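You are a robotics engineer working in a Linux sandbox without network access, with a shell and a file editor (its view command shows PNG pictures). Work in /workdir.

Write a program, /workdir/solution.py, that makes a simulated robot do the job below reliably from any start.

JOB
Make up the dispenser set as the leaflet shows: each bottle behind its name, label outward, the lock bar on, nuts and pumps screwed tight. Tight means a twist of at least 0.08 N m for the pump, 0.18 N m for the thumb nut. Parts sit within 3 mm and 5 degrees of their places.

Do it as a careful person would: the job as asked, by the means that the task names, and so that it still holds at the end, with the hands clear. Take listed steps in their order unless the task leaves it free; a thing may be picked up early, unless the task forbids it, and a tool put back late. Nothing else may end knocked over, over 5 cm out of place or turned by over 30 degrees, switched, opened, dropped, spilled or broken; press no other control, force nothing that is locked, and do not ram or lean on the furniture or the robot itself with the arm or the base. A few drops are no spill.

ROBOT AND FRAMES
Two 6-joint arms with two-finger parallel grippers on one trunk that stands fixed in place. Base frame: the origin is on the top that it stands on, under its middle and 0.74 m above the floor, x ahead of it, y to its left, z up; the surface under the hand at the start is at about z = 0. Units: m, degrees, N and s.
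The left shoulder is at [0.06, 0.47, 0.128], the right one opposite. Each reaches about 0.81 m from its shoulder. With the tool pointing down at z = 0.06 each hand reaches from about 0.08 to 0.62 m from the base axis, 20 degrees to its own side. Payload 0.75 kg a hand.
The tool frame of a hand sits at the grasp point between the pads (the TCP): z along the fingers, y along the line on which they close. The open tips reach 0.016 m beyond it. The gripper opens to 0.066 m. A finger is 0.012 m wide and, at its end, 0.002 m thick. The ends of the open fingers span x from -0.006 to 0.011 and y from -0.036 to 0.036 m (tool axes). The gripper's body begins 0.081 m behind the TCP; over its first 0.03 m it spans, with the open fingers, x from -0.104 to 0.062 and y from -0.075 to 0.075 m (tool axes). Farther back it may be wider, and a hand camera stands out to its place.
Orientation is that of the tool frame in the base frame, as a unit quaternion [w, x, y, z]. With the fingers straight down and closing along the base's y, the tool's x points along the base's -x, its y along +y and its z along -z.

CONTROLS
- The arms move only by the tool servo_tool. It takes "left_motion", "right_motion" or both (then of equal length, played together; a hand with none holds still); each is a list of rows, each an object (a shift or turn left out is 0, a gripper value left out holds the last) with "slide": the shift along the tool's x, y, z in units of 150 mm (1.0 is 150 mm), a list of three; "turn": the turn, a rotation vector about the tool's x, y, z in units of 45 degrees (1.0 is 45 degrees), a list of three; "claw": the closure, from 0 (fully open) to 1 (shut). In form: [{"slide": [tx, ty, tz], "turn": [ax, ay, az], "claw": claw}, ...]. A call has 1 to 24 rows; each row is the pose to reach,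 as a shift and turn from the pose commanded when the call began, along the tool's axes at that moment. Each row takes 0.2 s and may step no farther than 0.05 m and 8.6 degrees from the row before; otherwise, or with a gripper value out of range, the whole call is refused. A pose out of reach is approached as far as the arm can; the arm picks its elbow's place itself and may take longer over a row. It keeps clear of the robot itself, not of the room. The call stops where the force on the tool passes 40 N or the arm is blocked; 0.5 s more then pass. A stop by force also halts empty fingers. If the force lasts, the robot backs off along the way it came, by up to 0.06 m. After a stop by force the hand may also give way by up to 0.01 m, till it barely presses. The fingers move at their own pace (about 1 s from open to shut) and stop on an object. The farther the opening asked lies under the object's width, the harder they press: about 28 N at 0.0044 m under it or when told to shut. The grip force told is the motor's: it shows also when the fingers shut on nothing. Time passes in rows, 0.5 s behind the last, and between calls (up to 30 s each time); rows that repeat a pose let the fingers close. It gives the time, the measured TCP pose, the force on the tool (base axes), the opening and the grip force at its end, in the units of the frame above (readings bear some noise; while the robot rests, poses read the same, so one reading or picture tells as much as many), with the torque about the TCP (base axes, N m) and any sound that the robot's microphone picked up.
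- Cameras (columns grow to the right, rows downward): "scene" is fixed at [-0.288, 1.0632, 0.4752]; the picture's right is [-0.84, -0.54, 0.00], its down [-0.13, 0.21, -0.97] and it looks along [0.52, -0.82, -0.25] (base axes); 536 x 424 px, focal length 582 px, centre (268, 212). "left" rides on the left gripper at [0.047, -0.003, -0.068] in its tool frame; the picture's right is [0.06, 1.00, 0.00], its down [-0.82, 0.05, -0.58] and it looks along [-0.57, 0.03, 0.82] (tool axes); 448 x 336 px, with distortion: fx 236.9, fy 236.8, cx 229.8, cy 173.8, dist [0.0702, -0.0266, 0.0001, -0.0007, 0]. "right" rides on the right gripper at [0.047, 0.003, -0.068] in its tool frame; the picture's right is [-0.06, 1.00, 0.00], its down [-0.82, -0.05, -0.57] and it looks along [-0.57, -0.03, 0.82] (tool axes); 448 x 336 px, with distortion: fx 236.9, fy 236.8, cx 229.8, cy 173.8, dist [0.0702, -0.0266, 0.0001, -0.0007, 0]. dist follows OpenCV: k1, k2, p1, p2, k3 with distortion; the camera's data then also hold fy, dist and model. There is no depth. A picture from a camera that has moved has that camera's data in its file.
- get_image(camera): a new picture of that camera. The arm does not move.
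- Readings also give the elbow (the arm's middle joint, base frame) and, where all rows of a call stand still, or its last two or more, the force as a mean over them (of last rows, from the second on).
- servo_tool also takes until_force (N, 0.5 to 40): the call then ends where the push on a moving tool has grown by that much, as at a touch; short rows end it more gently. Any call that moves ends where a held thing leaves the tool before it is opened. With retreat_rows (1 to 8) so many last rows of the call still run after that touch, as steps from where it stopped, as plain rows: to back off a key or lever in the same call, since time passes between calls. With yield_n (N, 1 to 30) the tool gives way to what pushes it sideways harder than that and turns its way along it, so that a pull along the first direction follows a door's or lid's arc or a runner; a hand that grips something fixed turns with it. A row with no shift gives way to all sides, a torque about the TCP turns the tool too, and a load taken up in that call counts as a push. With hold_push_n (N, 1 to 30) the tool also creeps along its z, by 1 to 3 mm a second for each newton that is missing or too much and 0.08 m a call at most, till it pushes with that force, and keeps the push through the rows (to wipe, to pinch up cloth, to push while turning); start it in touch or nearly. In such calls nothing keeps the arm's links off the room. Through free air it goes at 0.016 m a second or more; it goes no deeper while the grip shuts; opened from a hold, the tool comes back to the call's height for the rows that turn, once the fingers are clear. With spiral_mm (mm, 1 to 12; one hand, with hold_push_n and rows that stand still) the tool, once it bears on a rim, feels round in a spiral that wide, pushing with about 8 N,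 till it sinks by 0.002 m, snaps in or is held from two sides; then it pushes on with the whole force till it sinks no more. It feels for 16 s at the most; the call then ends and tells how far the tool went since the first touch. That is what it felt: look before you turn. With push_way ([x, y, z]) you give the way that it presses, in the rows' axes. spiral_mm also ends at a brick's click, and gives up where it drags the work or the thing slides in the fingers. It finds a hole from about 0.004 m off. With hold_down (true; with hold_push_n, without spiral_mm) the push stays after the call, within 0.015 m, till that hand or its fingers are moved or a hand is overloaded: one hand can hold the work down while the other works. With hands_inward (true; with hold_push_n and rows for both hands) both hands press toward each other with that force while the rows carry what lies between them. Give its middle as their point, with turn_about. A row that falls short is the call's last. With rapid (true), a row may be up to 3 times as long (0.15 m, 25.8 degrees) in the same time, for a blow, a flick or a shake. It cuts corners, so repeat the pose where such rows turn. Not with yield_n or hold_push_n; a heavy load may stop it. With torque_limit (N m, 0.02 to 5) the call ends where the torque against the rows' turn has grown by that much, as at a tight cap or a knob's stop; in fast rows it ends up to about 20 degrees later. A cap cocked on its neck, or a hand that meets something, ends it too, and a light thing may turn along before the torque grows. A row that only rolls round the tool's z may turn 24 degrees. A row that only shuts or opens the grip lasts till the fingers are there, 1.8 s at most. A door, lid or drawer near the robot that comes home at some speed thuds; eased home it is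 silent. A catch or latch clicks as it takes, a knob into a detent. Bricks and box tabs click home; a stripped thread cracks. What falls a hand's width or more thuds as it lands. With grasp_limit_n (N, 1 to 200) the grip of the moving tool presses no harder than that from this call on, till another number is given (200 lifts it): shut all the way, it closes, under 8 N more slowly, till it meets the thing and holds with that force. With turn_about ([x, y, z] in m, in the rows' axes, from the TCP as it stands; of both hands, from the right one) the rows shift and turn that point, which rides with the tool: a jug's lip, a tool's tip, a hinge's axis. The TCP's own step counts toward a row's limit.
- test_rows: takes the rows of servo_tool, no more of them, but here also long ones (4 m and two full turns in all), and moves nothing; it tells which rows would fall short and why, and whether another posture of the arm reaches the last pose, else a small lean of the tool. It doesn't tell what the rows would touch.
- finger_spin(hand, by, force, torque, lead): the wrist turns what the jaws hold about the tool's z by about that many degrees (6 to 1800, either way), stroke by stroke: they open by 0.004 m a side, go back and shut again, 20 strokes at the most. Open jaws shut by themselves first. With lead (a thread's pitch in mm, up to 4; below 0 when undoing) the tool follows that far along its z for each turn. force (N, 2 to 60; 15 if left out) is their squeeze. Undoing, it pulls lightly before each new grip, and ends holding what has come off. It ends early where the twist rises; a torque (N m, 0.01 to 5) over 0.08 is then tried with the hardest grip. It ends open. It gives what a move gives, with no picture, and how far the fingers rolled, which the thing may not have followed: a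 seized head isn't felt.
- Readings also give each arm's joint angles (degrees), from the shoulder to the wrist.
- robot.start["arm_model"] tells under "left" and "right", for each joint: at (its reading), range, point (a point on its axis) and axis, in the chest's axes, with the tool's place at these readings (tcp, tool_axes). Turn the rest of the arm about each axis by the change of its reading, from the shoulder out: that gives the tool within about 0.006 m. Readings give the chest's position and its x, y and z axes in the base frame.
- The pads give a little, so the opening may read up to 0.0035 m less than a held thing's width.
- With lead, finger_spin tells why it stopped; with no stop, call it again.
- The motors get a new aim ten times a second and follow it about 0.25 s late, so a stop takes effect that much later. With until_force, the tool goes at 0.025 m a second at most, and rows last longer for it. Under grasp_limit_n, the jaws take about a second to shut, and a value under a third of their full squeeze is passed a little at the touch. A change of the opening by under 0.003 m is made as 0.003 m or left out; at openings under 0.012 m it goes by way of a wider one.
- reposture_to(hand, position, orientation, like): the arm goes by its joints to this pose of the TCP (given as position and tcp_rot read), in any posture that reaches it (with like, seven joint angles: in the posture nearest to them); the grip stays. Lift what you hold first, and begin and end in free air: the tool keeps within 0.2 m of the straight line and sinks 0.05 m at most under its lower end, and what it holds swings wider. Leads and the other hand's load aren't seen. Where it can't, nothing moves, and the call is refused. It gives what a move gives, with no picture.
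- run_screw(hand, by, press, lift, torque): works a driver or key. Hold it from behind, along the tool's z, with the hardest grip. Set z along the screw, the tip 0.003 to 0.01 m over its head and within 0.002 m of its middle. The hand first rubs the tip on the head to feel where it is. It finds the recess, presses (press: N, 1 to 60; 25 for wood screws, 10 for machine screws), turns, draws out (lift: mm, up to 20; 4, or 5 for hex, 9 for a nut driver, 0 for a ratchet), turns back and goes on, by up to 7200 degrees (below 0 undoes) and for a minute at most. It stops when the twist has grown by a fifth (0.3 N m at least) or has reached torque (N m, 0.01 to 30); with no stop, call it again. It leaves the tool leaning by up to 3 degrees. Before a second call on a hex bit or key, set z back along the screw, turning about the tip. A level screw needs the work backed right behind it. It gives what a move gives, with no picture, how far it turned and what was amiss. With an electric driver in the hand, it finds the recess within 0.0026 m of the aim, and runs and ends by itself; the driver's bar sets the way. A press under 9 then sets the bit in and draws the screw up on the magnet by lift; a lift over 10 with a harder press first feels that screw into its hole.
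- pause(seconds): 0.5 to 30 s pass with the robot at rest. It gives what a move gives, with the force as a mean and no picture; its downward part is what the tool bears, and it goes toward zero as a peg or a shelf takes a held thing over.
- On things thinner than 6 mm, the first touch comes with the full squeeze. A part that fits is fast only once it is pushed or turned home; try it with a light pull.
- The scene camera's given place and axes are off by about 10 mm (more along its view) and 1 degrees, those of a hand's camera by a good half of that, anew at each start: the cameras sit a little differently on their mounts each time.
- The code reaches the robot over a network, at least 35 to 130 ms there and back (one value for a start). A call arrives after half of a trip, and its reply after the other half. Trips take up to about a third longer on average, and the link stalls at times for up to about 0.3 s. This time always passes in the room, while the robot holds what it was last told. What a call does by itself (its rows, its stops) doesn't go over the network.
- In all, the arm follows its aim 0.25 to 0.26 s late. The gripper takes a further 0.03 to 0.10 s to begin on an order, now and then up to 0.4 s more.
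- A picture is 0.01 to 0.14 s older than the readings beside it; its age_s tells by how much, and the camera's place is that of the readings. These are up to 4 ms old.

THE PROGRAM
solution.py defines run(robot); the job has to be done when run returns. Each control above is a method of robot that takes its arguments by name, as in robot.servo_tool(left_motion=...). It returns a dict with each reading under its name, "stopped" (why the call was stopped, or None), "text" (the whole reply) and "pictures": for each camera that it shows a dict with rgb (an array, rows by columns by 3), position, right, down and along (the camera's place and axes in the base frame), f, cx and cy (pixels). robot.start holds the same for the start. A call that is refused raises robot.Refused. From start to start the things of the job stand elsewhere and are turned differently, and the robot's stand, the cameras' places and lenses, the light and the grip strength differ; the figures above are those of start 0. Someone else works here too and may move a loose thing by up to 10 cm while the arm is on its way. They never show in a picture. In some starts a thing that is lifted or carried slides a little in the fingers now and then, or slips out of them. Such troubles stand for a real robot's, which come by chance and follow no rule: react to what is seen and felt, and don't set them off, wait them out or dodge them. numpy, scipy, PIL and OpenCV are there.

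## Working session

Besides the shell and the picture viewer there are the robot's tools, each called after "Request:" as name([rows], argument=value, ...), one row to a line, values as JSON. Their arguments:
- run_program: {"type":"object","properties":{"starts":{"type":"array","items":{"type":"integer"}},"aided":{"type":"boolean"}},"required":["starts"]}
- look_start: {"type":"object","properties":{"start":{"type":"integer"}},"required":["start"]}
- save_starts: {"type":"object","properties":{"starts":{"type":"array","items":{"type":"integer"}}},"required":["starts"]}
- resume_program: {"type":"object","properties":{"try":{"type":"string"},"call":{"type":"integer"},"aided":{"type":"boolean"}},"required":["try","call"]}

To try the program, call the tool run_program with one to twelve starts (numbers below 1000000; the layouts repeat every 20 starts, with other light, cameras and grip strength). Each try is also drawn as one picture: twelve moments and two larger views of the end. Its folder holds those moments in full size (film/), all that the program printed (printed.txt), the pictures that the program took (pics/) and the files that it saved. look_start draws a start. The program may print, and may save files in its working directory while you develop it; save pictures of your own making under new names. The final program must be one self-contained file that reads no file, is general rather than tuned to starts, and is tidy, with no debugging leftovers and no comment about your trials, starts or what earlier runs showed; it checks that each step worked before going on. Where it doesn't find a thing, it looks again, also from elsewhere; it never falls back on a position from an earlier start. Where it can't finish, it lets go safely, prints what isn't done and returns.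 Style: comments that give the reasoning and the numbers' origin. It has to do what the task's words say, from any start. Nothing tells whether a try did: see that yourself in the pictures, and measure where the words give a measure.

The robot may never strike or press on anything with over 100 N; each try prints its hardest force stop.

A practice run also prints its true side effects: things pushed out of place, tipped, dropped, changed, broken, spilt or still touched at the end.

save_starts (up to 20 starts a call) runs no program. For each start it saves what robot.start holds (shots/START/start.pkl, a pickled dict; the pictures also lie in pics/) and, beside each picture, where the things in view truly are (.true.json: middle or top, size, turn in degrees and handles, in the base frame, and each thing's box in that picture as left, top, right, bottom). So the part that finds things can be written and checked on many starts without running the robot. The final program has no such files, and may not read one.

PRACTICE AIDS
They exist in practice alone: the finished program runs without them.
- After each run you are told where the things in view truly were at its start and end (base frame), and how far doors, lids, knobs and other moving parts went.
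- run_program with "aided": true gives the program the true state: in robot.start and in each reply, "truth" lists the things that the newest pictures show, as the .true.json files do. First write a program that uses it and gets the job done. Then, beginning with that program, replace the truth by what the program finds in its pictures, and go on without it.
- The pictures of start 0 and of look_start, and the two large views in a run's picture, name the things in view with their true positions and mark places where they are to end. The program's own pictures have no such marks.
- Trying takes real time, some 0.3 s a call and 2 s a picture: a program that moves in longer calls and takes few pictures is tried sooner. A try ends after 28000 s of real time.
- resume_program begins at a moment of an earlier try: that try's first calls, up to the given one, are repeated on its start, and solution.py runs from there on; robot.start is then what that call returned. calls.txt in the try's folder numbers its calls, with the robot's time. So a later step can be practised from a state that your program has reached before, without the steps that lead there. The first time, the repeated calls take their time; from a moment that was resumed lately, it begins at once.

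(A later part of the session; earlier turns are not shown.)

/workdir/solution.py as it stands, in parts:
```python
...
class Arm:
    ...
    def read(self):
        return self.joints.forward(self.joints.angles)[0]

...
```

```bash
cd /workdir; cat dev/e19.py; for k in 20 21 22 23 24 25; do echo "--- e$k"; head -30 dev/e$k.py; done; grep -n "NUT = \|NUT=" -B3 -A6 dev/s30_parts.py
```

```text
def resume(job):
    arm = job.left
    nut = [p for p in job.nuts if p.turned is not None and not p.placed][0]
    def true():
        r = arm.robot.get_image(camera="left")
        out = []
        for t in r.get('truth') or []:
            if t['name'] == 'thumb nut' and length(np.subtract(t['centre'], nut.pose[:3, 3])[:2]) < 0.03: out.append(('nut', t['yaw']))
            elif 'stand' in t['name']: out.append(('stand', t['yaw'], t['centre'][:2]))
        return out
    arm.set_fingers(nut.kind.opening)
    low, high = arm.roll_range()
    print('turned', nut.turned / DEG, 'idle', np.median(arm.idle), 'range', low / DEG, high / DEG, arm.rolled / DEG, true())
    def trial(name, angle, pace, **opt):
        job.turn_back(arm, nut, low)
        job.centre_on(arm, nut, PADS)
        o = arm.opening
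        b = arm.rolled; r = arm.roll(angle * DEG, pace * DEG, 0, **opt); name += ' by %.0f' % ((arm.rolled - b) / DEG)
        o2 = arm.opening
        arm.set_fingers(nut.kind.opening)
        print(name, angle, pace, 'o %.4f %.4f' % (o, o2), 'tq', r['left_wrist_torque'][2], str(r['stopped'])[:110], true())
    low += 12 * DEG
    for lim in (0.14, 0.16, 0.18, 0.20, 0.22, 0.24): trial('lim %.2f' % lim, 30, 2, torque_limit=lim)
    for tq in (0.18, 0.22, 0.3):
        job.turn_back(arm, nut, low + 60 * DEG)
        job.centre_on(arm, nut, PADS)
        r = arm.robot.finger_spin(hand='left', by=40, force=60, torque=tq, lead=1)
        arm.take(r); arm.relax()
        print(tq, [l for l in r['text'].split('\n') if not l.startswith(('left_', 'right_', 'chest', 'time_s'))], true())
--- e20

def resume(job):
    arm = job.left
    nut = [p for p in job.nuts if p.turned is not None and not p.placed][0]
    def true():
        r = arm.robot.get_image(camera="left")
        out = []
        for t in r.get('truth') or []:
            if t['name'] == 'thumb nut' and length(np.subtract(t['centre'], nut.pose[:3, 3])[:2]) < 0.03: out.append(('nut', t['yaw']))
            elif 'stand' in t['name']: out.append(('stand', t['yaw'], t['centre'][:2]))
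        return out
    arm.set_fingers(nut.kind.opening)
    low, high = arm.roll_range()
    print('turned', nut.turned / DEG, 'idle', np.median(arm.idle), 'range', low / DEG, high / DEG, arm.rolled / DEG, true())
    def trial(name, angle, pace, **opt):
        job.turn_back(arm, nut, low)
        job.centre_on(arm, nut, PADS)
        o = arm.opening
        b = arm.rolled; r = arm.roll(angle * DEG, pace * DEG, 0, **opt); name += ' by %.0f' % ((arm.rolled - b) / DEG)
        o2 = arm.opening
        arm.set_fingers(nut.kind.opening)
        print(name, angle, pace, 'o %.4f %.4f' % (o, o2), 'tq', r['left_wrist_torque'][2], str(r['stopped'])[:110], true())
    low += 12 * DEG
    for step, n in ((1, 16), (1, 16), (0.5, 24), (0.5, 24)):
        job.turn_back(arm, nut, low)
        job.centre_on(arm, nut, PADS)
        tw = [job.turn_on(arm, nut, step * DEG, 3 * DEG)[0] for k in range(n)]
        o = arm.opening
        arm.set_fingers(nut.kind.opening)
        print(step, np.round(tw, 2).tolist(), o, true())
--- e21

def resume(job):
    arm = job.left
    nut = [p for p in job.nuts if p.turned is not None and not p.placed][0]
    def true():
        r = arm.robot.get_image(camera="left")
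        out = []
        for t in r.get('truth') or []:
            if t['name'] == 'thumb nut' and length(np.subtract(t['centre'], nut.pose[:3, 3])[:2]) < 0.03: out.append(('nut', t['yaw']))
            elif 'stand' in t['name']: out.append(('stand', t['yaw'], t['centre'][:2]))
        return out
    arm.set_fingers(nut.kind.opening)
    low, high = arm.roll_range()
    print('turned', nut.turned / DEG, 'idle', np.median(arm.idle), 'range', low / DEG, high / DEG, arm.rolled / DEG, true())
    def trial(name, angle, pace, **opt):
        job.turn_back(arm, nut, low)
        job.centre_on(arm, nut, PADS)
        o = arm.opening
        b = arm.rolled; r = arm.roll(angle * DEG, pace * DEG, 0, **opt); name += ' by %.0f' % ((arm.rolled - b) / DEG)
        o2 = arm.opening
        arm.set_fingers(nut.kind.opening)
        print(name, angle, pace, 'o %.4f %.4f' % (o, o2), 'tq', r['left_wrist_torque'][2], str(r['stopped'])[:110], true())
    low += 12 * DEG
    low += 20 * DEG
    for rep in range(2):
      for x, dz in ((2.5, 0), (2.5, -3.5), (2.5, 3.5), (2.5, 7), (0.5, -3), (4.5, -3)):
        job.turn_back(arm, nut, low)
        job.centre_on(arm, nut, mm(x, 0, dz))
        at = nut.seen_from(arm.hand)[:3, 3] / MM
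        tw, os_ = [], []
--- e22

def resume(job):
    arm = job.left
    nut = [p for p in job.nuts if p.turned is not None and not p.placed][0]
    def true():
        r = arm.robot.get_image(camera="left")
        tr = r.get('truth') or []
        n = [t['yaw'] for t in tr if t['name'] == 'thumb nut' and length(np.subtract(t['centre'], nut.pose[:3, 3])[:2]) < 0.03]
        s = [t['yaw'] for t in tr if 'stand' in t['name']]
        return int(n[0] - s[0]) if n and s else None
    arm.set_fingers(nut.kind.opening)
    low, high = arm.roll_range()
    low += 30 * DEG
    print('turned', nut.turned / DEG, 'idle', np.median(arm.idle), true())
    job.turn_back(arm, nut, low)
    job.centre_on(arm, nut)
    job.turn_on(arm, nut, 2135 * DEG - nut.turned, 12 * DEG)
    arm.set_fingers(nut.kind.opening)
    for n in (24, 14, 8, 8):
        job.centre_on(arm, nut, PADS)
        out = []
        for k in range(n):
            tw = job.turn_on(arm, nut, 2 * DEG, 3 * DEG)[0]
            out.append('%s:%d' % (true(), round(tw * 100)))
        arm.set_fingers(nut.kind.opening)
        print('T%d' % (nut.turned / DEG), ' '.join(out), 'open', true())
        arm.roll(-12 * DEG)
--- e23

def resume(job):
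    arm = job.left
    nut = [p for p in job.nuts if p.turned is not None and not p.placed][0]
    def true():
        r = arm.robot.get_image(camera="left")
        tr = r.get('truth') or []
        n = [t['yaw'] for t in tr if t['name'] == 'thumb nut' and length(np.subtract(t['centre'], nut.pose[:3, 3])[:2]) < 0.03]
        s = [t['yaw'] for t in tr if 'stand' in t['name']]
        return int(n[0] - s[0]) if n and s else None
    arm.set_fingers(nut.kind.opening)
    low, high = arm.roll_range()
    low += 32 * DEG
    for x, dz in ((4.5, -3), (2.5, -5), (5, 0), (4.5, -3)):
        job.turn_back(arm, nut, low)
        job.centre_on(arm, nut, mm(x, 0, dz))
        at = nut.seen_from(arm.hand)[:3, 3] / MM
        out = []
        for k in range(22):
            tw = job.turn_on(arm, nut, 1.5 * DEG, 3 * DEG)[0]
            f = arm.force @ arm.pose[:3, :3]
            out.append('%s:%d' % (true(), round(tw * 100)) + ('(%d,%d,%d)' % tuple(f) if k % 7 == 0 else ''))
        arm.set_fingers(nut.kind.opening)
        print(x, dz, np.round(at, 1), ' '.join(out), 'open', true())
--- e24

def resume(job):
    arm = job.left
    nut = [p for p in job.nuts if p.turned is not None and not p.placed][0]
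    def true():
        r = arm.robot.get_image(camera="left")
        tr = r.get('truth') or []
        n = [t['yaw'] for t in tr if t['name'] == 'thumb nut' and length(np.subtract(t['centre'], nut.pose[:3, 3])[:2]) < 0.03]
        s = [t['yaw'] for t in tr if 'stand' in t['name']]
        return int(n[0] - s[0]) if n and s else None
    arm.set_fingers(nut.kind.opening)
    low, high = arm.roll_range()
    low += 32 * DEG
    for push in (10, 20, 0, 20):
        job.turn_back(arm, nut, low)
        job.centre_on(arm, nut, mm(2.5, 0, -2))
        z = arm.pose[2, 3]
        if push: arm.go(shifted(arm.pose, -push * MM * UP), pace=0.004)
        out = ['dz %.1f' % ((arm.pose[2, 3] - z) / MM)]
        for k in range(22):
            tw = job.turn_on(arm, nut, 1.5 * DEG, 3 * DEG)[0]
            f = arm.force @ arm.pose[:3, :3]
            out.append('%s:%d' % (true(), round(tw * 100)) + ('(%d,%d,%d)' % tuple(f) if k % 7 == 0 else ''))
        out.append('dz %.1f' % ((arm.pose[2, 3] - z) / MM))
        arm.relax()
        arm.set_fingers(nut.kind.opening)
        job.centre_on(arm, nut)
        arm.set_fingers(nut.kind.opening)
        print(push, ' '.join(out), 'open', true())
--- e25

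def resume(job):
    arm = job.left
    nut = [p for p in job.nuts if p.turned is not None and not p.placed][0]
    def true():
        r = arm.robot.get_image(camera="left")
        tr = r.get('truth') or []
        n = [t['yaw'] for t in tr if t['name'] == 'thumb nut' and length(np.subtract(t['centre'], nut.pose[:3, 3])[:2]) < 0.03]
        s = [t['yaw'] for t in tr if 'stand' in t['name']]
        return int(n[0] - s[0]) if n and s else None
    arm.set_fingers(nut.kind.opening)
    low, high = arm.roll_range()
    low += 32 * DEG
    def scan(name, n, step=2, dz=0, push=0):
        job.turn_back(arm, nut, low)
        job.centre_on(arm, nut, mm(2.5, 0, dz))
        if push: arm.go(shifted(arm.pose, -push * MM * UP), pace=0.004)
        out = []
        for k in range(n):
            tw = job.turn_on(arm, nut, step * DEG, 3 * DEG)[0]
            f = arm.force @ arm.pose[:3, :3]
            out.append('%s:%d' % (true(), round(tw * 100)) + ('(%d,%d,%d)' % tuple(f) if k % 7 == 0 else ''))
        if push: arm.relax()
        arm.set_fingers(nut.kind.opening)
        print(name, ' '.join(out), 'open', true())
    def press(deep):
        job.centre_on(arm, nut)
        arm.set_fingers(nut.kind.opening * 0.8)
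        T = arm.pose.copy()
        arm.go(shifted(T, -deep * MM * UP), pace=0.004)
72-                  [(k * PITCH, 12.7 * MM) for k in (-1, 0, 1)] + [(-POST, 3.5 * MM), (POST, 3.5 * MM)])],
73-           list(itertools.product((-110, -95, -38, -28, 28, 38, 95, 110), (-14, 0, 14), (6,))), np.pi,
74-           hold=(44, 56, 4), weight=0.6, feet=((-POST, 0, 0), (POST, 0, 0)))
75:NUT = Kind([Rod(0, 0, *mm(8, 0, 7), rims=("foot",)), Rod(0, 0, *mm(13.2, 7, 18.4), rims=("foot",)),
76-            Rod(0, 0, *mm(12.7, 18.4, 19), rims=("top",)), Mark(circle(0, 0, *mm(19, 3.25), dark=1))],
77-           list(itertools.product((-7, 0, 7), (-7, 7), (13, 17))), 0, hold=(26, 42, 13))
78-PUMP = Kind([Rod(0, 0, *mm(16, 0, 17.5), dark=1), Rod(0, 0, *mm(6, 17.5, 28), rims=(), dark=1),
79-             Rod(0, 0, *mm(12.1, 28, 37.4), dark=1),
80-             Rod(0, 0, *mm(10.3, 37.4, 39.5), rims=("top",), dark=1),
81-             Block(mm(-3.3, -29, 31), mm(3.3, -9, 38.2), rounding=1 * MM)],
```

```bash
cd /workdir; sed -n 30,60p dev/e25.py; for k in 26 27 28; do echo "--- e$k"; sed -n 10,60p dev/e$k.py; done; for d in runs/06[1-9]_* runs/07[0-4]_*; do echo "== $d"; cut -c1-420 $d/printed.txt | head -14; done
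```

```text
        arm.go(shifted(T, -deep * MM * UP), pace=0.004)
        print('pressed', np.round(arm.force), 'dz', np.round((arm.pose[2, 3] - T[2, 3]) / MM, 1))
        arm.go(shifted(T, 3 * MM * UP), pace=0.004)
        arm.set_fingers(nut.kind.opening)
    scan('plain', 14)
    press(25)
    scan('after', 14)
    scan('pushed', 14, dz=-2, push=10)
    scan('after', 14)
    scan('after', 14)
    scan('back', 16, step=-2)
--- e26
        return int(n[0] - s[0]) if n and s else None
    arm.set_fingers(nut.kind.opening)
    low, high = arm.roll_range()
    low += 32 * DEG
    def scan(name, n, step=2, dz=0, push=0):
        job.turn_back(arm, nut, low)
        job.centre_on(arm, nut, mm(2.5, 0, dz))
        if push: arm.go(shifted(arm.pose, -push * MM * UP), pace=0.004)
        out = []
        for k in range(n):
            tw = job.turn_on(arm, nut, step * DEG, 3 * DEG)[0]
            f = arm.force @ arm.pose[:3, :3]
            out.append('%s:%d' % (true(), round(tw * 100)) + ('(%d,%d,%d)' % tuple(f) if k % 7 == 0 else ''))
        if push: arm.relax()
        arm.set_fingers(nut.kind.opening)
        print(name, ' '.join(out), 'open', true())
    def press(deep):
        job.centre_on(arm, nut)
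        arm.set_fingers(nut.kind.opening * 0.8)
        T = arm.pose.copy()
        arm.go(shifted(T, -deep * MM * UP), pace=0.004)
        print('pressed', np.round(arm.force), 'dz', np.round((arm.pose[2, 3] - T[2, 3]) / MM, 1))
        arm.go(shifted(T, 3 * MM * UP), pace=0.004)
        arm.set_fingers(nut.kind.opening)
    press(25)
    for k in range(3): scan('after', 17)
    press(25)
    for k in range(2): scan('after', 17)
    scan('pushed', 17, dz=-2, push=10)
    for k in range(2): scan('after', 17)
    scan('pushed', 17, dz=-2, push=10)
    for k in range(2): scan('after', 17)
    scan('back', 17, step=-2)
--- e27
        return int(n[0] - s[0]) if n and s else None
    arm.set_fingers(nut.kind.opening)
    low, high = arm.roll_range()
    low += 32 * DEG
    for rep in range(3):
      for x, dz in ((2.5, 0), (2.5, 2), (2.5, 4), (2.5, 6), (1.5, 3), (3.5, 3), (2.5, -2)):
        job.turn_back(arm, nut, low + rep * 50 * DEG)
        job.centre_on(arm, nut, mm(x, 0, dz))
        at = nut.seen_from(arm.hand)
        tw, os_ = [], []
        for k in range(24):
            tw.append(job.turn_on(arm, nut, 1.5 * DEG, 3 * DEG)[0]); os_.append(arm.opening)
        arm.set_fingers(nut.kind.opening)
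        sm = np.convolve(tw[1:], np.ones(3) / 3, 'valid')
        print(x, dz, 'at', np.round(at[:3, 3] / MM, 1), 'tilt', np.round(at[:2, 2] / DEG, 1), 'peak %.3f mean %.3f' % (sm.max(), np.mean(tw[4:])), true(), '|', ' '.join('%d' % round(t * 100) for t in tw), '|', ' '.join('%d' % round(o * 1e4) for o in os_))
--- e28
def drops_on(self, arm):
    thing = arm.held
    ok = _drops(self, arm)
    if not ok or id(thing) in _done: return ok
    _done.add(id(thing))
    k = (self.nuts + self.pumps).index(thing)
    say('PROVOKE', k)
    if k in (0, 2, 4):
        arm.relax(); arm.roll((60 if k == 0 else 30) * DEG, 6 * DEG, 1 * MM)
    if k == 4: raise Trouble("PROVOKED caught")
    return False
Handling.release, ScrewWork.drops_on = release, drops_on
== runs/061_start241
turned 2260.4649521446454 idle 0.1 range -160.0 159.99999999999997 -132.645885279833 [('stand', 11.0, [0.221, 0.005]), ('nut', -76.0)]
slow 9 3 o 0.0253 0.0250 tq 0.1 None [('stand', 11.0, [0.221, 0.005]), ('nut', -76.0)]
slow 9 3 o 0.0253 0.0248 tq 0.12 None [('stand', 11.0, [0.221, 0.005]), ('nut', -76.0)]
slow 9 3 o 0.0253 0.0248 tq 0.12 None [('stand', 11.0, [0.221, 0.005]), ('nut', -76.0)]
quick 23 23.5 o 0.0253 0.0250 tq 0.15 None [('stand', 11.0, [0.221, 0.005]), ('nut', -76.0)]
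quick 23 23.5 o 0.0253 0.0250 tq 0.26 None [('stand', 11.0, [0.221, 0.005]), ('nut', -76.0)]
quick 23 23.5 o 0.0253 0.0250 tq 0.3 None [('stand', 11.0, [0.221, 0.005]), ('nut', -76.0)]
long 120 23.5 o 0.0253 0.0206 tq 0.06 None [('stand', 14.0, [0.221, 0.011]), ('nut', -75.0)]
long 120 23.5 o 0.0227 0.0000 tq -0.06 stopped in row 4 (left hand): the held thing left the tool; the commanded pose is now the measured one [('stand', 14.0, [0.221, 0.011]), ('nut', -75.0)]
Traceback (most recent call last):
  File "solution.py", line 981, in call
    reply = getattr(self.robot, control)(**options)
  File "solution.py", line 2614, in call
    try: r=getattr(s._r,name)(**k)
== runs/062_start241
turned 2260.4649521446454 idle 0.1 range -160.0 159.99999999999997 -132.645885279833 [('stand', 11.0, [0.221, 0.005]), ('nut', -76.0)]
lim 0.14 by 5 30 2 o 0.0246 0.0246 tq -0.09 stopped in row 4 (left hand): the torque grew by the amount asked; the commanded pose is now the measured one [('stand', 11.0, [0.221, 0.005]), ('nut', -76.0)]
lim 0.16 by 4 30 2 o 0.0246 0.0246 tq -0.15 stopped in row 3 (left hand): the torque grew by the amount asked; the commanded pose is now the measured one [('stand', 11.0, [0.221, 0.005]), ('nut', -76.0)]
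lim 0.18 by 5 30 2 o 0.0246 0.0246 tq -0.21 stopped in row 4 (left hand): the torque grew by the amount asked; the commanded pose is now the measured one [('stand', 11.0, [0.221, 0.005]), ('nut', -76.0)]
lim 0.20 by 5 30 2 o 0.0246 0.0246 tq -0.16 stopped in row 4 (left hand): the torque grew by the amount asked; the commanded pose is now the measured one [('stand', 11.0, [0.221, 0.005]), ('nut', -76.0)]
lim 0.22 by 29 30 2 o 0.0246 0.0246 tq 0.05 None [('stand', 11.0, [0.221, 0.005]), ('nut', -77.0)]
lim 0.24 by 30 30 2 o 0.0246 0.0248 tq 0.05 None [('stand', 11.0, [0.221, 0.005]), ('nut', -78.0)]
0.18 ['stopped: the force on the tool changed by as much as was asked; the commanded pose is now the measured one', 'fingers rolled: 7.0', 'strokes: 1'] [('stand', 11.0, [0.221, 0.005]), ('nut', -78.0)]
0.22 ['stopped: the force on the tool changed by as much as was asked; the commanded pose is now the measured one', 'fingers rolled: 8.0', 'strokes: 1'] [('stand', 11.0, [0.221, 0.005]), ('nut', -78.0)]
0.3 ['stopped: the force on the tool changed by as much as was asked; the commanded pose is now the measured one', 'fingers rolled: 8.0', 'strokes: 1'] [('stand', 11.0, [0.221, 0.005]), ('nut', -78.0)]
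== runs/063_start241
turned 2260.4649521446454 idle 0.1 range -160.0 159.99999999999997 -132.645885279833 [('stand', 11.0, [0.221, 0.005]), ('nut', -76.0)]
1 [0.03, 0.05, 0.09, 0.13, 0.14, 0.13, 0.18, 0.2, 0.2, 0.17, 0.19, 0.16, 0.14, 0.12, 0.1, 0.14] 0.0251 [('stand', 11.0, [0.221, 0.005]), ('nut', -78.0)]
1 [0.0, -0.03, -0.01, 0.04, 0.08, 0.09, 0.09, 0.14, 0.18, 0.2, 0.19, 0.16, 0.14, 0.13, 0.1, 0.13] 0.025 [('stand', 11.0, [0.221, 0.005]), ('nut', -80.0)]
0.5 [-0.05, -0.05, -0.03, 0.0, -0.02, -0.01, 0.03, -0.01, -0.01, 0.04, 0.06, 0.11, 0.1, 0.09, 0.07, 0.1, 0.17, 0.19, 0.06, 0.16, 0.18, 0.14, 0.2, 0.08] 0.0246 [('stand', 11.0, [0.221, 0.005]), ('nut', -81.0)]
0.5 [-0.06, 0.04, 0.04, -0.06, -0.03, -0.03, -0.02, -0.01, -0.02, -0.01, -0.01, -0.01, 0.05, 0.06, 0.05, 0.09, 0.08, 0.13, 0.14, 0.16, 0.14, 0.14, 0.23, 0.16] 0.0246 [('stand', 11.0, [0.221, 0.005]), ('nut', -81.0)]
== runs/064_start241
turned 2260.4649521446454 idle 0.1 range -160.0 159.99999999999997 -132.645885279833 [('stand', 11.0, [0.221, 0.005]), ('nut', -76.0)]
2.5 0 at [ 2.3  1.1 21.3] peak 0.203 mean 0.112 o 24.6 25.3 7 4 6 -1 2 -6 3 7 10 15 19 16 21 14 21 21 19 16 12 11 11 7 [('nut', -78.0)]
2.5 -3.5 at [ 3.6  0.5 18. ] peak 0.190 mean 0.111 o 24.6 25.3 10 6 8 0 0 1 -6 3 6 10 15 22 16 19 20 18 15 17 16 15 15 13 [('nut', -79.0)]
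2.5 3.5 at [ 1.8  0.9 23. ] peak 0.213 mean 0.106 o 24.6 25.3 11 7 8 8 3 0 2 -3 2 9 13 16 23 23 18 15 20 14 11 11 9 10 [('nut', -81.0)]
2.5 7 at [ 3.  1. 28.] peak 0.223 mean 0.101 o 24.6 25.3 11 9 8 5 7 1 -1 1 -8 3 7 7 14 23 23 21 16 19 12 15 14 15 [('nut', -82.0)]
0.5 -3 at [-0.   0.9 20.4] peak 0.190 mean 0.095 o 24.5 25.3 9 11 7 6 4 0 -3 2 -1 1 5 4 15 12 19 19 19 17 13 18 17 16 [('nut', -83.0)]
4.5 -3 at [ 5.   0.6 17. ] peak 0.170 mean 0.118 o 24.5 25.0 13 13 9 12 10 14 12 8 7 9 1 6 10 13 13 15 16 17 14 14 20 17 [('nut', -91.0)]
2.5 0 at [ 3.4  1.1 22.2] peak 0.223 mean 0.115 o 24.5 25.3 24 24 19 18 12 15 19 12 11 8 8 9 12 6 0 3 2 9 10 16 16 24 [('nut', -91.0)]
2.5 -3.5 at [ 3.2  0.6 18.2] peak 0.213 mean 0.093 o 24.6 25.3 24 20 17 18 14 11 11 10 7 2 1 6 0 1 -1 0 3 7 15 20 23 21 [('nut', -91.0)]
2.5 3.5 at [ 1.8  1.  24.6] peak 0.240 mean 0.116 o 24.6 25.3 22 21 19 15 15 12 16 11 8 11 7 4 4 4 0 1 5 11 17 20 25 27 [('nut', -92.0)]
2.5 7 at [ 2.5  0.7 27.3] peak 0.183 mean 0.107 o 24.5 25.3 16 20 19 16 16 14 12 12 15 9 5 9 8 5 2 3 2 4 10 12 20 21 [('nut', -92.0)]
0.5 -3 at [ 0.5  1.1 19.6] peak 0.167 mean 0.087 o 24.6 25.3 9 16 20 12 18 16 14 14 15 12 7 4 -1 4 2 0 -5 2 5 8 10 17 [('nut', -92.0)]
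4.5 -3 at [ 4.3  0.8 18.5] peak 0.203 mean 0.106 o 24.3 25.3 16 20 25 15 18 10 10 9 10 10 11 0 3 1 9 4 11 11 12 14 14 15 [('nut', -92.0)]
== runs/065_start242
turned 1702.3672721951675 idle 0.10500000000000001 136
Traceback (most recent call last):
  File "solution.py", line 981, in call
    reply = getattr(self.robot, control)(**options)
  File "solution.py", line 2614, in call
    try: r=getattr(s._r,name)(**k)
           ~~~~~~~~~~~~~~~~~~^^^^^
Refused: 9.17705786252675 is not a number from -8.88889 to 8.88889

== runs/066_start242
turned 1986.2845549915162 idle 0.11 136
T2181 -15:1 -17:-1 -19:-3 -21:0 -23:-5 -26:1 -27:3 -29:-1 -32:-1 -33:-3 -36:2 -37:2 -39:2 -41:2 -43:5 -45:6 -47:4 -49:6 -51:7 -53:8 -55:12 -57:19 -59:14 -61:20 open -61
T2208 -61:8 -61:5 -61:2 -61:7 -61:19 -61:22 -63:26 -64:23 -65:34 -67:32 -68:33 -68:31 -69:31 -69:27 open -69
T2223 -69:19 -69:24 -69:29 -70:36 -70:25 -70:26 -71:22 -71:22 open -71
T2238 -71:27 -71:33 -72:35 -72:29 -72:19 -72:22 -73:17 -73:21 open -73
== runs/067_start241
4.5 -3 [ 4.1  1.3 19.5] -87:5(0,1,0) -87:4 -87:2 -87:2 -87:1 -87:2 -87:0 -87:4(0,-1,-2) -87:10 -87:11 -87:15 -87:19 -88:20 -88:15 -88:17(2,-7,-5) -88:11 -88:10 -88:13 -88:1 -88:-2 -88:3 -88:5(-1,-3,0) open -88
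2.5 -5 [-0.6  0.7 17.7] -88:5(1,-4,1) -88:6 -88:-2 -88:1 -88:-2 -88:2 -89:-9 -89:0(2,-7,0) -89:2 -89:13 -89:10 -89:21 -90:21 -90:31 -90:14(1,-8,0) -90:17 -91:11 -91:13 -91:11 -91:7 -91:1 -91:-4(0,-8,0) open -91
5 0 [ 3.9  1.1 20.9] -91:6(3,-2,0) -91:2 -91:6 -91:2 -91:0 -91:3 -91:-3 -91:4(1,-3,0) -91:-1 -91:9 -91:13 -91:17 -91:18 -91:14 -92:16(0,5,0) -92:19 -92:17 -92:20 -92:14 -92:13 -92:4 -92:6(-1,-2,0) open -92
4.5 -3 [ 5.5  0.9 19.2] -92:11(0,-3,-1) -92:11 -92:14 -92:10 -92:7 -92:-4 -92:-2 -92:-1(0,-2,0) -92:3 -92:6 -92:4 -92:10 -92:15 -92:14 -92:14(-1,-1,0) -92:13 -92:14 -92:16 -92:12 -92:1 -92:3 -92:5(-1,-4,0) open -92
== runs/068_start241
10 dz -0.8 -87:-3(1,0,-10) -87:-2 -87:-3 -87:-7 -87:1 -87:-7 -87:2 -87:10(0,4,-3) -88:11 -89:11 -90:11 -91:16 -92:18 -93:13 -95:20(1,-1,-5) -96:21 -97:19 -99:14 -100:16 -101:17 -102:19 -104:19(1,-2,-6) dz -2.4 open -104
20 dz -0.2 -104:11(-1,2,-18) -104:14 -104:10 -105:14 -105:13 -105:13 -105:13 -105:13(-1,5,-16) -105:15 -106:11 -106:10 -106:7 -106:7 -106:11 -106:12(0,3,-15) -106:-7 -106:2 -106:7 -106:7 -106:12 -106:15 -106:14(1,4,-14) dz 0.0 open -106
0 dz 0.0 -106:6(3,-4,-2) -106:11 -107:21 -107:15 -108:16 -109:13 -110:20 -112:15(-1,4,0) -113:14 -114:14 -115:16 -116:18 -116:12 -116:16 -117:12(0,0,0) -117:11 -117:12 -118:14 -118:13 -118:14 -118:9 -118:6(0,-1,0) dz 0.3 open -118
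20 dz -0.1 -118:8(-2,3,-16) -118:6 -118:6 -118:3 -118:8 -118:2 -118:4 -118:8(-1,2,-15) -118:16 -118:17 -119:19 -119:19 -119:21 -120:22 -120:17(1,-2,-18) -120:22 -120:20 -120:16 -121:22 -121:18 -121:14 -121:17(0,0,-15) dz 0.6 open -121
== runs/069_start242
plain -67:15(0,2,0) -67:15 -67:15 -67:10 -67:7 -67:6 -67:4 -67:6(0,0,0) -67:14 -67:24 -68:25 -68:31 -69:33 -69:26 open -69
pressed [ 1.  3. 24.] dz -4.8
after -69:24(2,-3,-2) -69:18 -70:19 -70:16 -70:16 -70:11 -70:4 -70:4(1,-2,0) -70:-1 -70:9 -70:15 -70:25 -70:36 -71:38 open -71
pushed -71:26(0,2,-5) -71:24 -71:19 -71:19 -72:17 -72:13 -72:13 -72:7(-1,0,-4) -72:4 -72:4 -72:4 -72:15 -72:21 -73:18 open -73
after -74:29(2,-3,0) -74:26 -74:28 -74:26 -74:21 -75:20 -75:15 -75:12(0,-4,0) -75:13 -75:6 -75:-1 -75:6 -75:10 -75:26 open -75
after -75:31(-2,4,0) -75:32 -75:22 -75:24 -76:24 -76:21 -76:15 -76:18(-1,-1,0) -76:14 -76:12 -76:6 -76:4 -76:5 -76:6 open -76
back -76:-34(0,-1,1) -76:-37 -75:-50 -75:-55 -75:-56 -74:-48 -74:-49 -74:-44(-3,1,0) -73:-43 -73:-27 -73:-37 -73:-32 -73:-34 -73:-30 -73:-23(1,-1,-4) -73:-21 open -73
== runs/070_start241
pressed [-1.  2. 22.] dz -3.4
after -87:8(5,-8,-4) -87:1 -87:-1 -87:1 -87:-4 -87:2 -87:7 -87:13(0,0,0) -87:18 -88:23 -88:17 -88:20 -88:14 -88:17 -88:2(-1,-3,0) -88:4 -88:6 open -88
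after -88:10(-2,1,0) -88:7 -88:2 -88:5 -88:2 -88:-2 -88:5 -88:8(1,-7,-6) -88:12 -89:23 -89:18 -89:13 -89:17 -90:15 -90:19(-2,1,0) -90:14 -90:5 open -90
after -90:6(-1,2,0) -90:6 -90:3 -90:2 -90:-2 -90:-7 -90:0 -90:11(2,-8,0) -90:15 -90:15 -90:19 -90:16 -90:19 -91:19 -91:9(-1,2,1) -91:6 -91:12 open -91
pressed [-4.  5. 16.] dz -6.1
after -91:10(-2,2,0) -91:7 -92:8 -92:3 -92:7 -91:-3 -91:-4 -92:8(0,-6,-1) -92:14 -92:17 -92:16 -92:20 -92:21 -92:21 -92:16(-1,4,0) -92:19 -93:7 open -93
after -93:12(-4,4,0) -93:6 -93:8 -93:6 -93:7 -93:2 -93:0 -93:7(1,-5,-2) -93:14 -93:16 -93:22 -93:19 -93:19 -93:16 -93:15(-1,2,0) -93:16 -93:11 open -93
pushed -93:9(-1,0,-6) -93:7 -93:6 -93:3 -93:0 -93:2 -93:4 -93:2(-2,3,-3) -94:10 -94:20 -95:13 -96:14 -98:13 -100:19 -102:13(1,-4,-8) -104:15 -105:17 open -105
after -105:15(0,0,0) -105:20 -105:18 -105:14 -105:15 -105:13 -105:12 -105:8(0,2,0) -105:5 -105:6 -105:5 -105:7 -105:1 -105:0 -105:6(0,-2,0) -105:9 -105:14 open -105
after -105:13(2,-2,0) -105:20 -106:16 -106:19 -106:16 -106:13 -106:13 -106:6(0,-7,-1) -106:9 -106:13 -106:4 -106:2 -106:2 -106:-2 -106:7(0,-8,-1) -106:13 -106:21 open -106
pushed -106:13(0,0,-9) -106:18 -108:13 -109:12 -110:12 -112:27 -113:17 -113:20(0,3,-6) -113:13 -114:19 -114:17 -114:16 -114:10 -115:12 -115:2(1,-1,-8) -115:2 -115:6 open -115
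after -114:-1(4,-5,-4) -114:-6 -114:0 -114:7 -114:13 -115:21 -115:20 -115:15(-1,2,0) -115:16 -115:15 -115:12 -115:16 -115:12 -115:10 -115:-4(0,-8,-1) -115:-2 -115:-2 open -114
after -114:3(0,0,0) -114:2 -114:1 -114:4 -114:8 -114:16 -115:23 -115:22(-2,0,0) -115:15 -115:14 -115:12 -115:15 -115:15 -115:12 -115:13(-2,3,0) -115:7 -115:7 open -114
back -114:-29(0,-3,-2) -114:-29 -114:-31 -114:-28 -114:-26 -114:-21 -114:-22 -114:-20(5,-4,-6) -114:-17 -114:-20 -114:-29 -114:-36 -114:-34 -114:-37 -114:-36(-2,0,0) -114:-28 -114:-29 open -114
== runs/071_start241
2.5 0 at [ 2.7  1.  21.7] tilt [-0.5 -0.3] peak 0.197 mean 0.112 -109 | -1 6 8 12 14 21 19 19 18 15 17 16 12 11 10 11 9 2 11 4 -4 4 7 9 | 246 246 246 246 246 246 246 248 250 250 251 251 251 253 253 253 253 251 251 250 246 246 246 245
2.5 2 at [ 2.4  0.8 23.9] tilt [-0.4 -0.3] peak 0.190 mean 0.123 -111 | 2 2 4 5 10 16 16 20 18 19 13 18 14 14 16 12 11 10 9 7 10 11 -6 8 | 250 248 246 246 246 246 246 246 246 248 250 250 251 253 253 253 253 253 253 253 251 250 246 246
2.5 4 at [ 2.4  0.9 23.4] tilt [-0.3  0.1] peak 0.187 mean 0.108 -112 | -3 -1 -1 9 12 9 17 14 22 16 18 14 14 13 12 10 13 12 11 11 8 -10 -2 3 | 250 248 246 246 246 246 246 246 246 248 250 250 251 251 253 253 253 253 253 251 251 250 246 246
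2.5 6 at [ 2.9  0.7 26.3] tilt [-0.4 -0.4] peak 0.210 mean 0.127 -114 | 0 2 1 -2 3 7 14 15 19 22 22 19 21 16 17 14 17 12 11 8 5 9 3 0 | 251 250 250 248 246 246 246 246 246 246 248 250 250 251 251 253 253 253 253 253 253 251 251 250
1.5 3 at [ 0.3  1.  25.1] tilt [ 0.2 -0.4] peak 0.213 mean 0.124 -115 | 4 5 3 3 6 5 10 12 20 25 19 18 17 20 15 11 12 12 14 9 11 4 4 4 | 251 250 250 248 246 246 246 246 246 246 246 250 250 250 251 253 253 253 253 253 253 253 251 250
3.5 3 at [ 2.2  1.3 23.6] tilt [ 0.1 -0.2] peak 0.213 mean 0.117 -115 | 4 5 2 0 -3 0 8 5 17 19 21 22 21 14 19 14 13 11 13 9 10 8 9 4 | 251 251 250 250 248 246 246 246 246 246 246 246 248 250 250 251 251 253 253 253 253 253 253 251
2.5 -2 at [ 2.3  0.7 20.6] tilt [-0.1 -0.2] peak 0.203 mean 0.112 -115 | 9 10 6 5 6 -1 0 5 6 12 12 21 24 16 19 19 12 15 12 13 11 10 6 5 | 253 251 251 250 250 250 248 246 246 246 246 246 246 248 250 250 251 251 253 253 253 253 253 251
2.5 0 at [ 2.4  0.4 20.7] tilt [-0.3 -0. ] peak 0.240 mean 0.117 -117 | 15 19 20 17 12 12 12 7 7 5 7 5 5 0 3 5 15 14 25 21 26 22 17 14 | 248 250 250 251 251 253 253 253 253 251 251 250 250 248 246 246 246 246 246 246 248 250 250 251
2.5 2 at [ 2.8  0.4 21.8] tilt [-0.2 -0.2] peak 0.223 mean 0.105 -118 | 17 19 16 16 13 11 10 8 11 9 7 5 1 3 -2 1 7 12 16 17 24 23 20 15 | 246 248 250 250 251 251 253 253 253 251 251 250 250 250 248 246 246 246 246 246 246 248 250 250
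2.5 4 at [ 3.4  0.5 26. ] tilt [-0.3 -0.6] peak 0.220 mean 0.106 -119 | 27 21 20 16 16 16 11 14 6 7 2 8 0 3 0 -5 2 15 11 19 21 25 19 22 | 246 248 248 250 250 251 251 253 253 253 253 251 250 250 248 246 246 246 246 246 246 246 248 250
2.5 6 at [ 2.2  0.6 27.1] tilt [-0.2 -0.7] peak 0.207 mean 0.116 -120 | 19 21 19 22 18 17 12 14 16 11 9 9 6 4 2 1 4 0 15 15 18 21 20 19 | 246 246 248 250 250 251 251 253 253 253 253 251 251 250 250 248 246 246 246 246 246 246 248 250
1.5 3 at [ 2.2  0.7 22.8] tilt [-0.4 -0.4] peak 0.223 mean 0.114 -121 | 18 25 22 20 16 20 14 18 13 11 8 6 8 4 2 2 1 7 8 13 17 20 23 17 | 246 246 246 248 250 250 251 251 253 253 253 253 251 251 250 250 248 246 246 246 245 245 246 246
3.5 3 at [ 4.4  0.4 24.6] tilt [-0.3 -0.2] peak 0.250 mean 0.124 -122 | 16 23 22 22 16 17 16 10 15 19 8 3 7 1 3 0 -1 7 12 16 23 24 27 24 | 246 246 246 248 250 250 251 251 253 253 253 253 251 251 250 250 248 246 246 246 246 246 246 248
2.5 -2 at [ 2.9  0.7 18.8] tilt [-0.6 -0.6] peak 0.220 mean 0.076 -122 | 12 21 24 21 14 15 14 11 9 11 9 5 4 0 0 -3 1 -4 2 4 9 15 18 19 | 246 246 246 248 248 250 250 251 251 253 253 251 251 250 250 250 246 246 246 246 246 246 246 248
== runs/072_start1261
The dispenser set is made up.
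== runs/072_start1262
The dispenser set is made up.
== runs/072_start1263
The dispenser set is made up.
== runs/072_start251
The dispenser set is made up.
== runs/072_start252
The dispenser set is made up.
== runs/072_start253
The dispenser set is made up.
== runs/072_start254
The dispenser set is made up.
== runs/072_start255
The dispenser set is made up.
== runs/072_start256
The dispenser set is made up.
== runs/072_start257
The dispenser set is made up.
== runs/072_start259
The dispenser set is made up.
== runs/072_start278
The dispenser set is made up.
== runs/073_start253
The dispenser set is made up.
== runs/073_start257
The dispenser set is made up.
== runs/074_start241
Gave up, as the left arm was stopped: stopped in row 5 (left hand): the held thing left the tool; the commanded pose i. Not done: the first thumb nut, the second thumb nut, the pump of the shampoo bottle, the pump of the conditioner bottle, the pump of the body wash bottle.
== runs/074_start246
The dispenser set is made up.
== runs/074_start250
The dispenser set is made up.
== runs/074_start253
The dispenser set is made up.
== runs/074_start255
The dispenser set is made up.
== runs/074_start257
The dispenser set is made up.
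```

```bash
cd /workdir && cmp solution.py tmp/final_080.py && echo identical && wc -l solution.py && python3 -c "import ast;ast.parse(open('solution.py').read());print('parses')" && grep -nE "open\(|np\.load|pickle|imwrite|\.save\(|truth|aided" solution.py | head; grep -niE "start [0-9]|trial|earlier run|debug|TODO" solution.py | head; ls -t | head -20
```

```text
identical
2578 solution.py
parses
484:    def search(self, shape, trials, slack=4, best=6):
485:        """Try the shape at each pose of trials, moved by each of the shifts (camera axes)
488:        for at, shifts in trials:
1312:        trials = []
1320:                trials += [(at, shifts)] if len(shifts) else []
1321:        found = view.search(rest.shape, trials, best=6 if rest.level is None else 14)
runs
tmp
solution.py
dev
__pycache__
replay.py
build.py
shots
pics
start0
```

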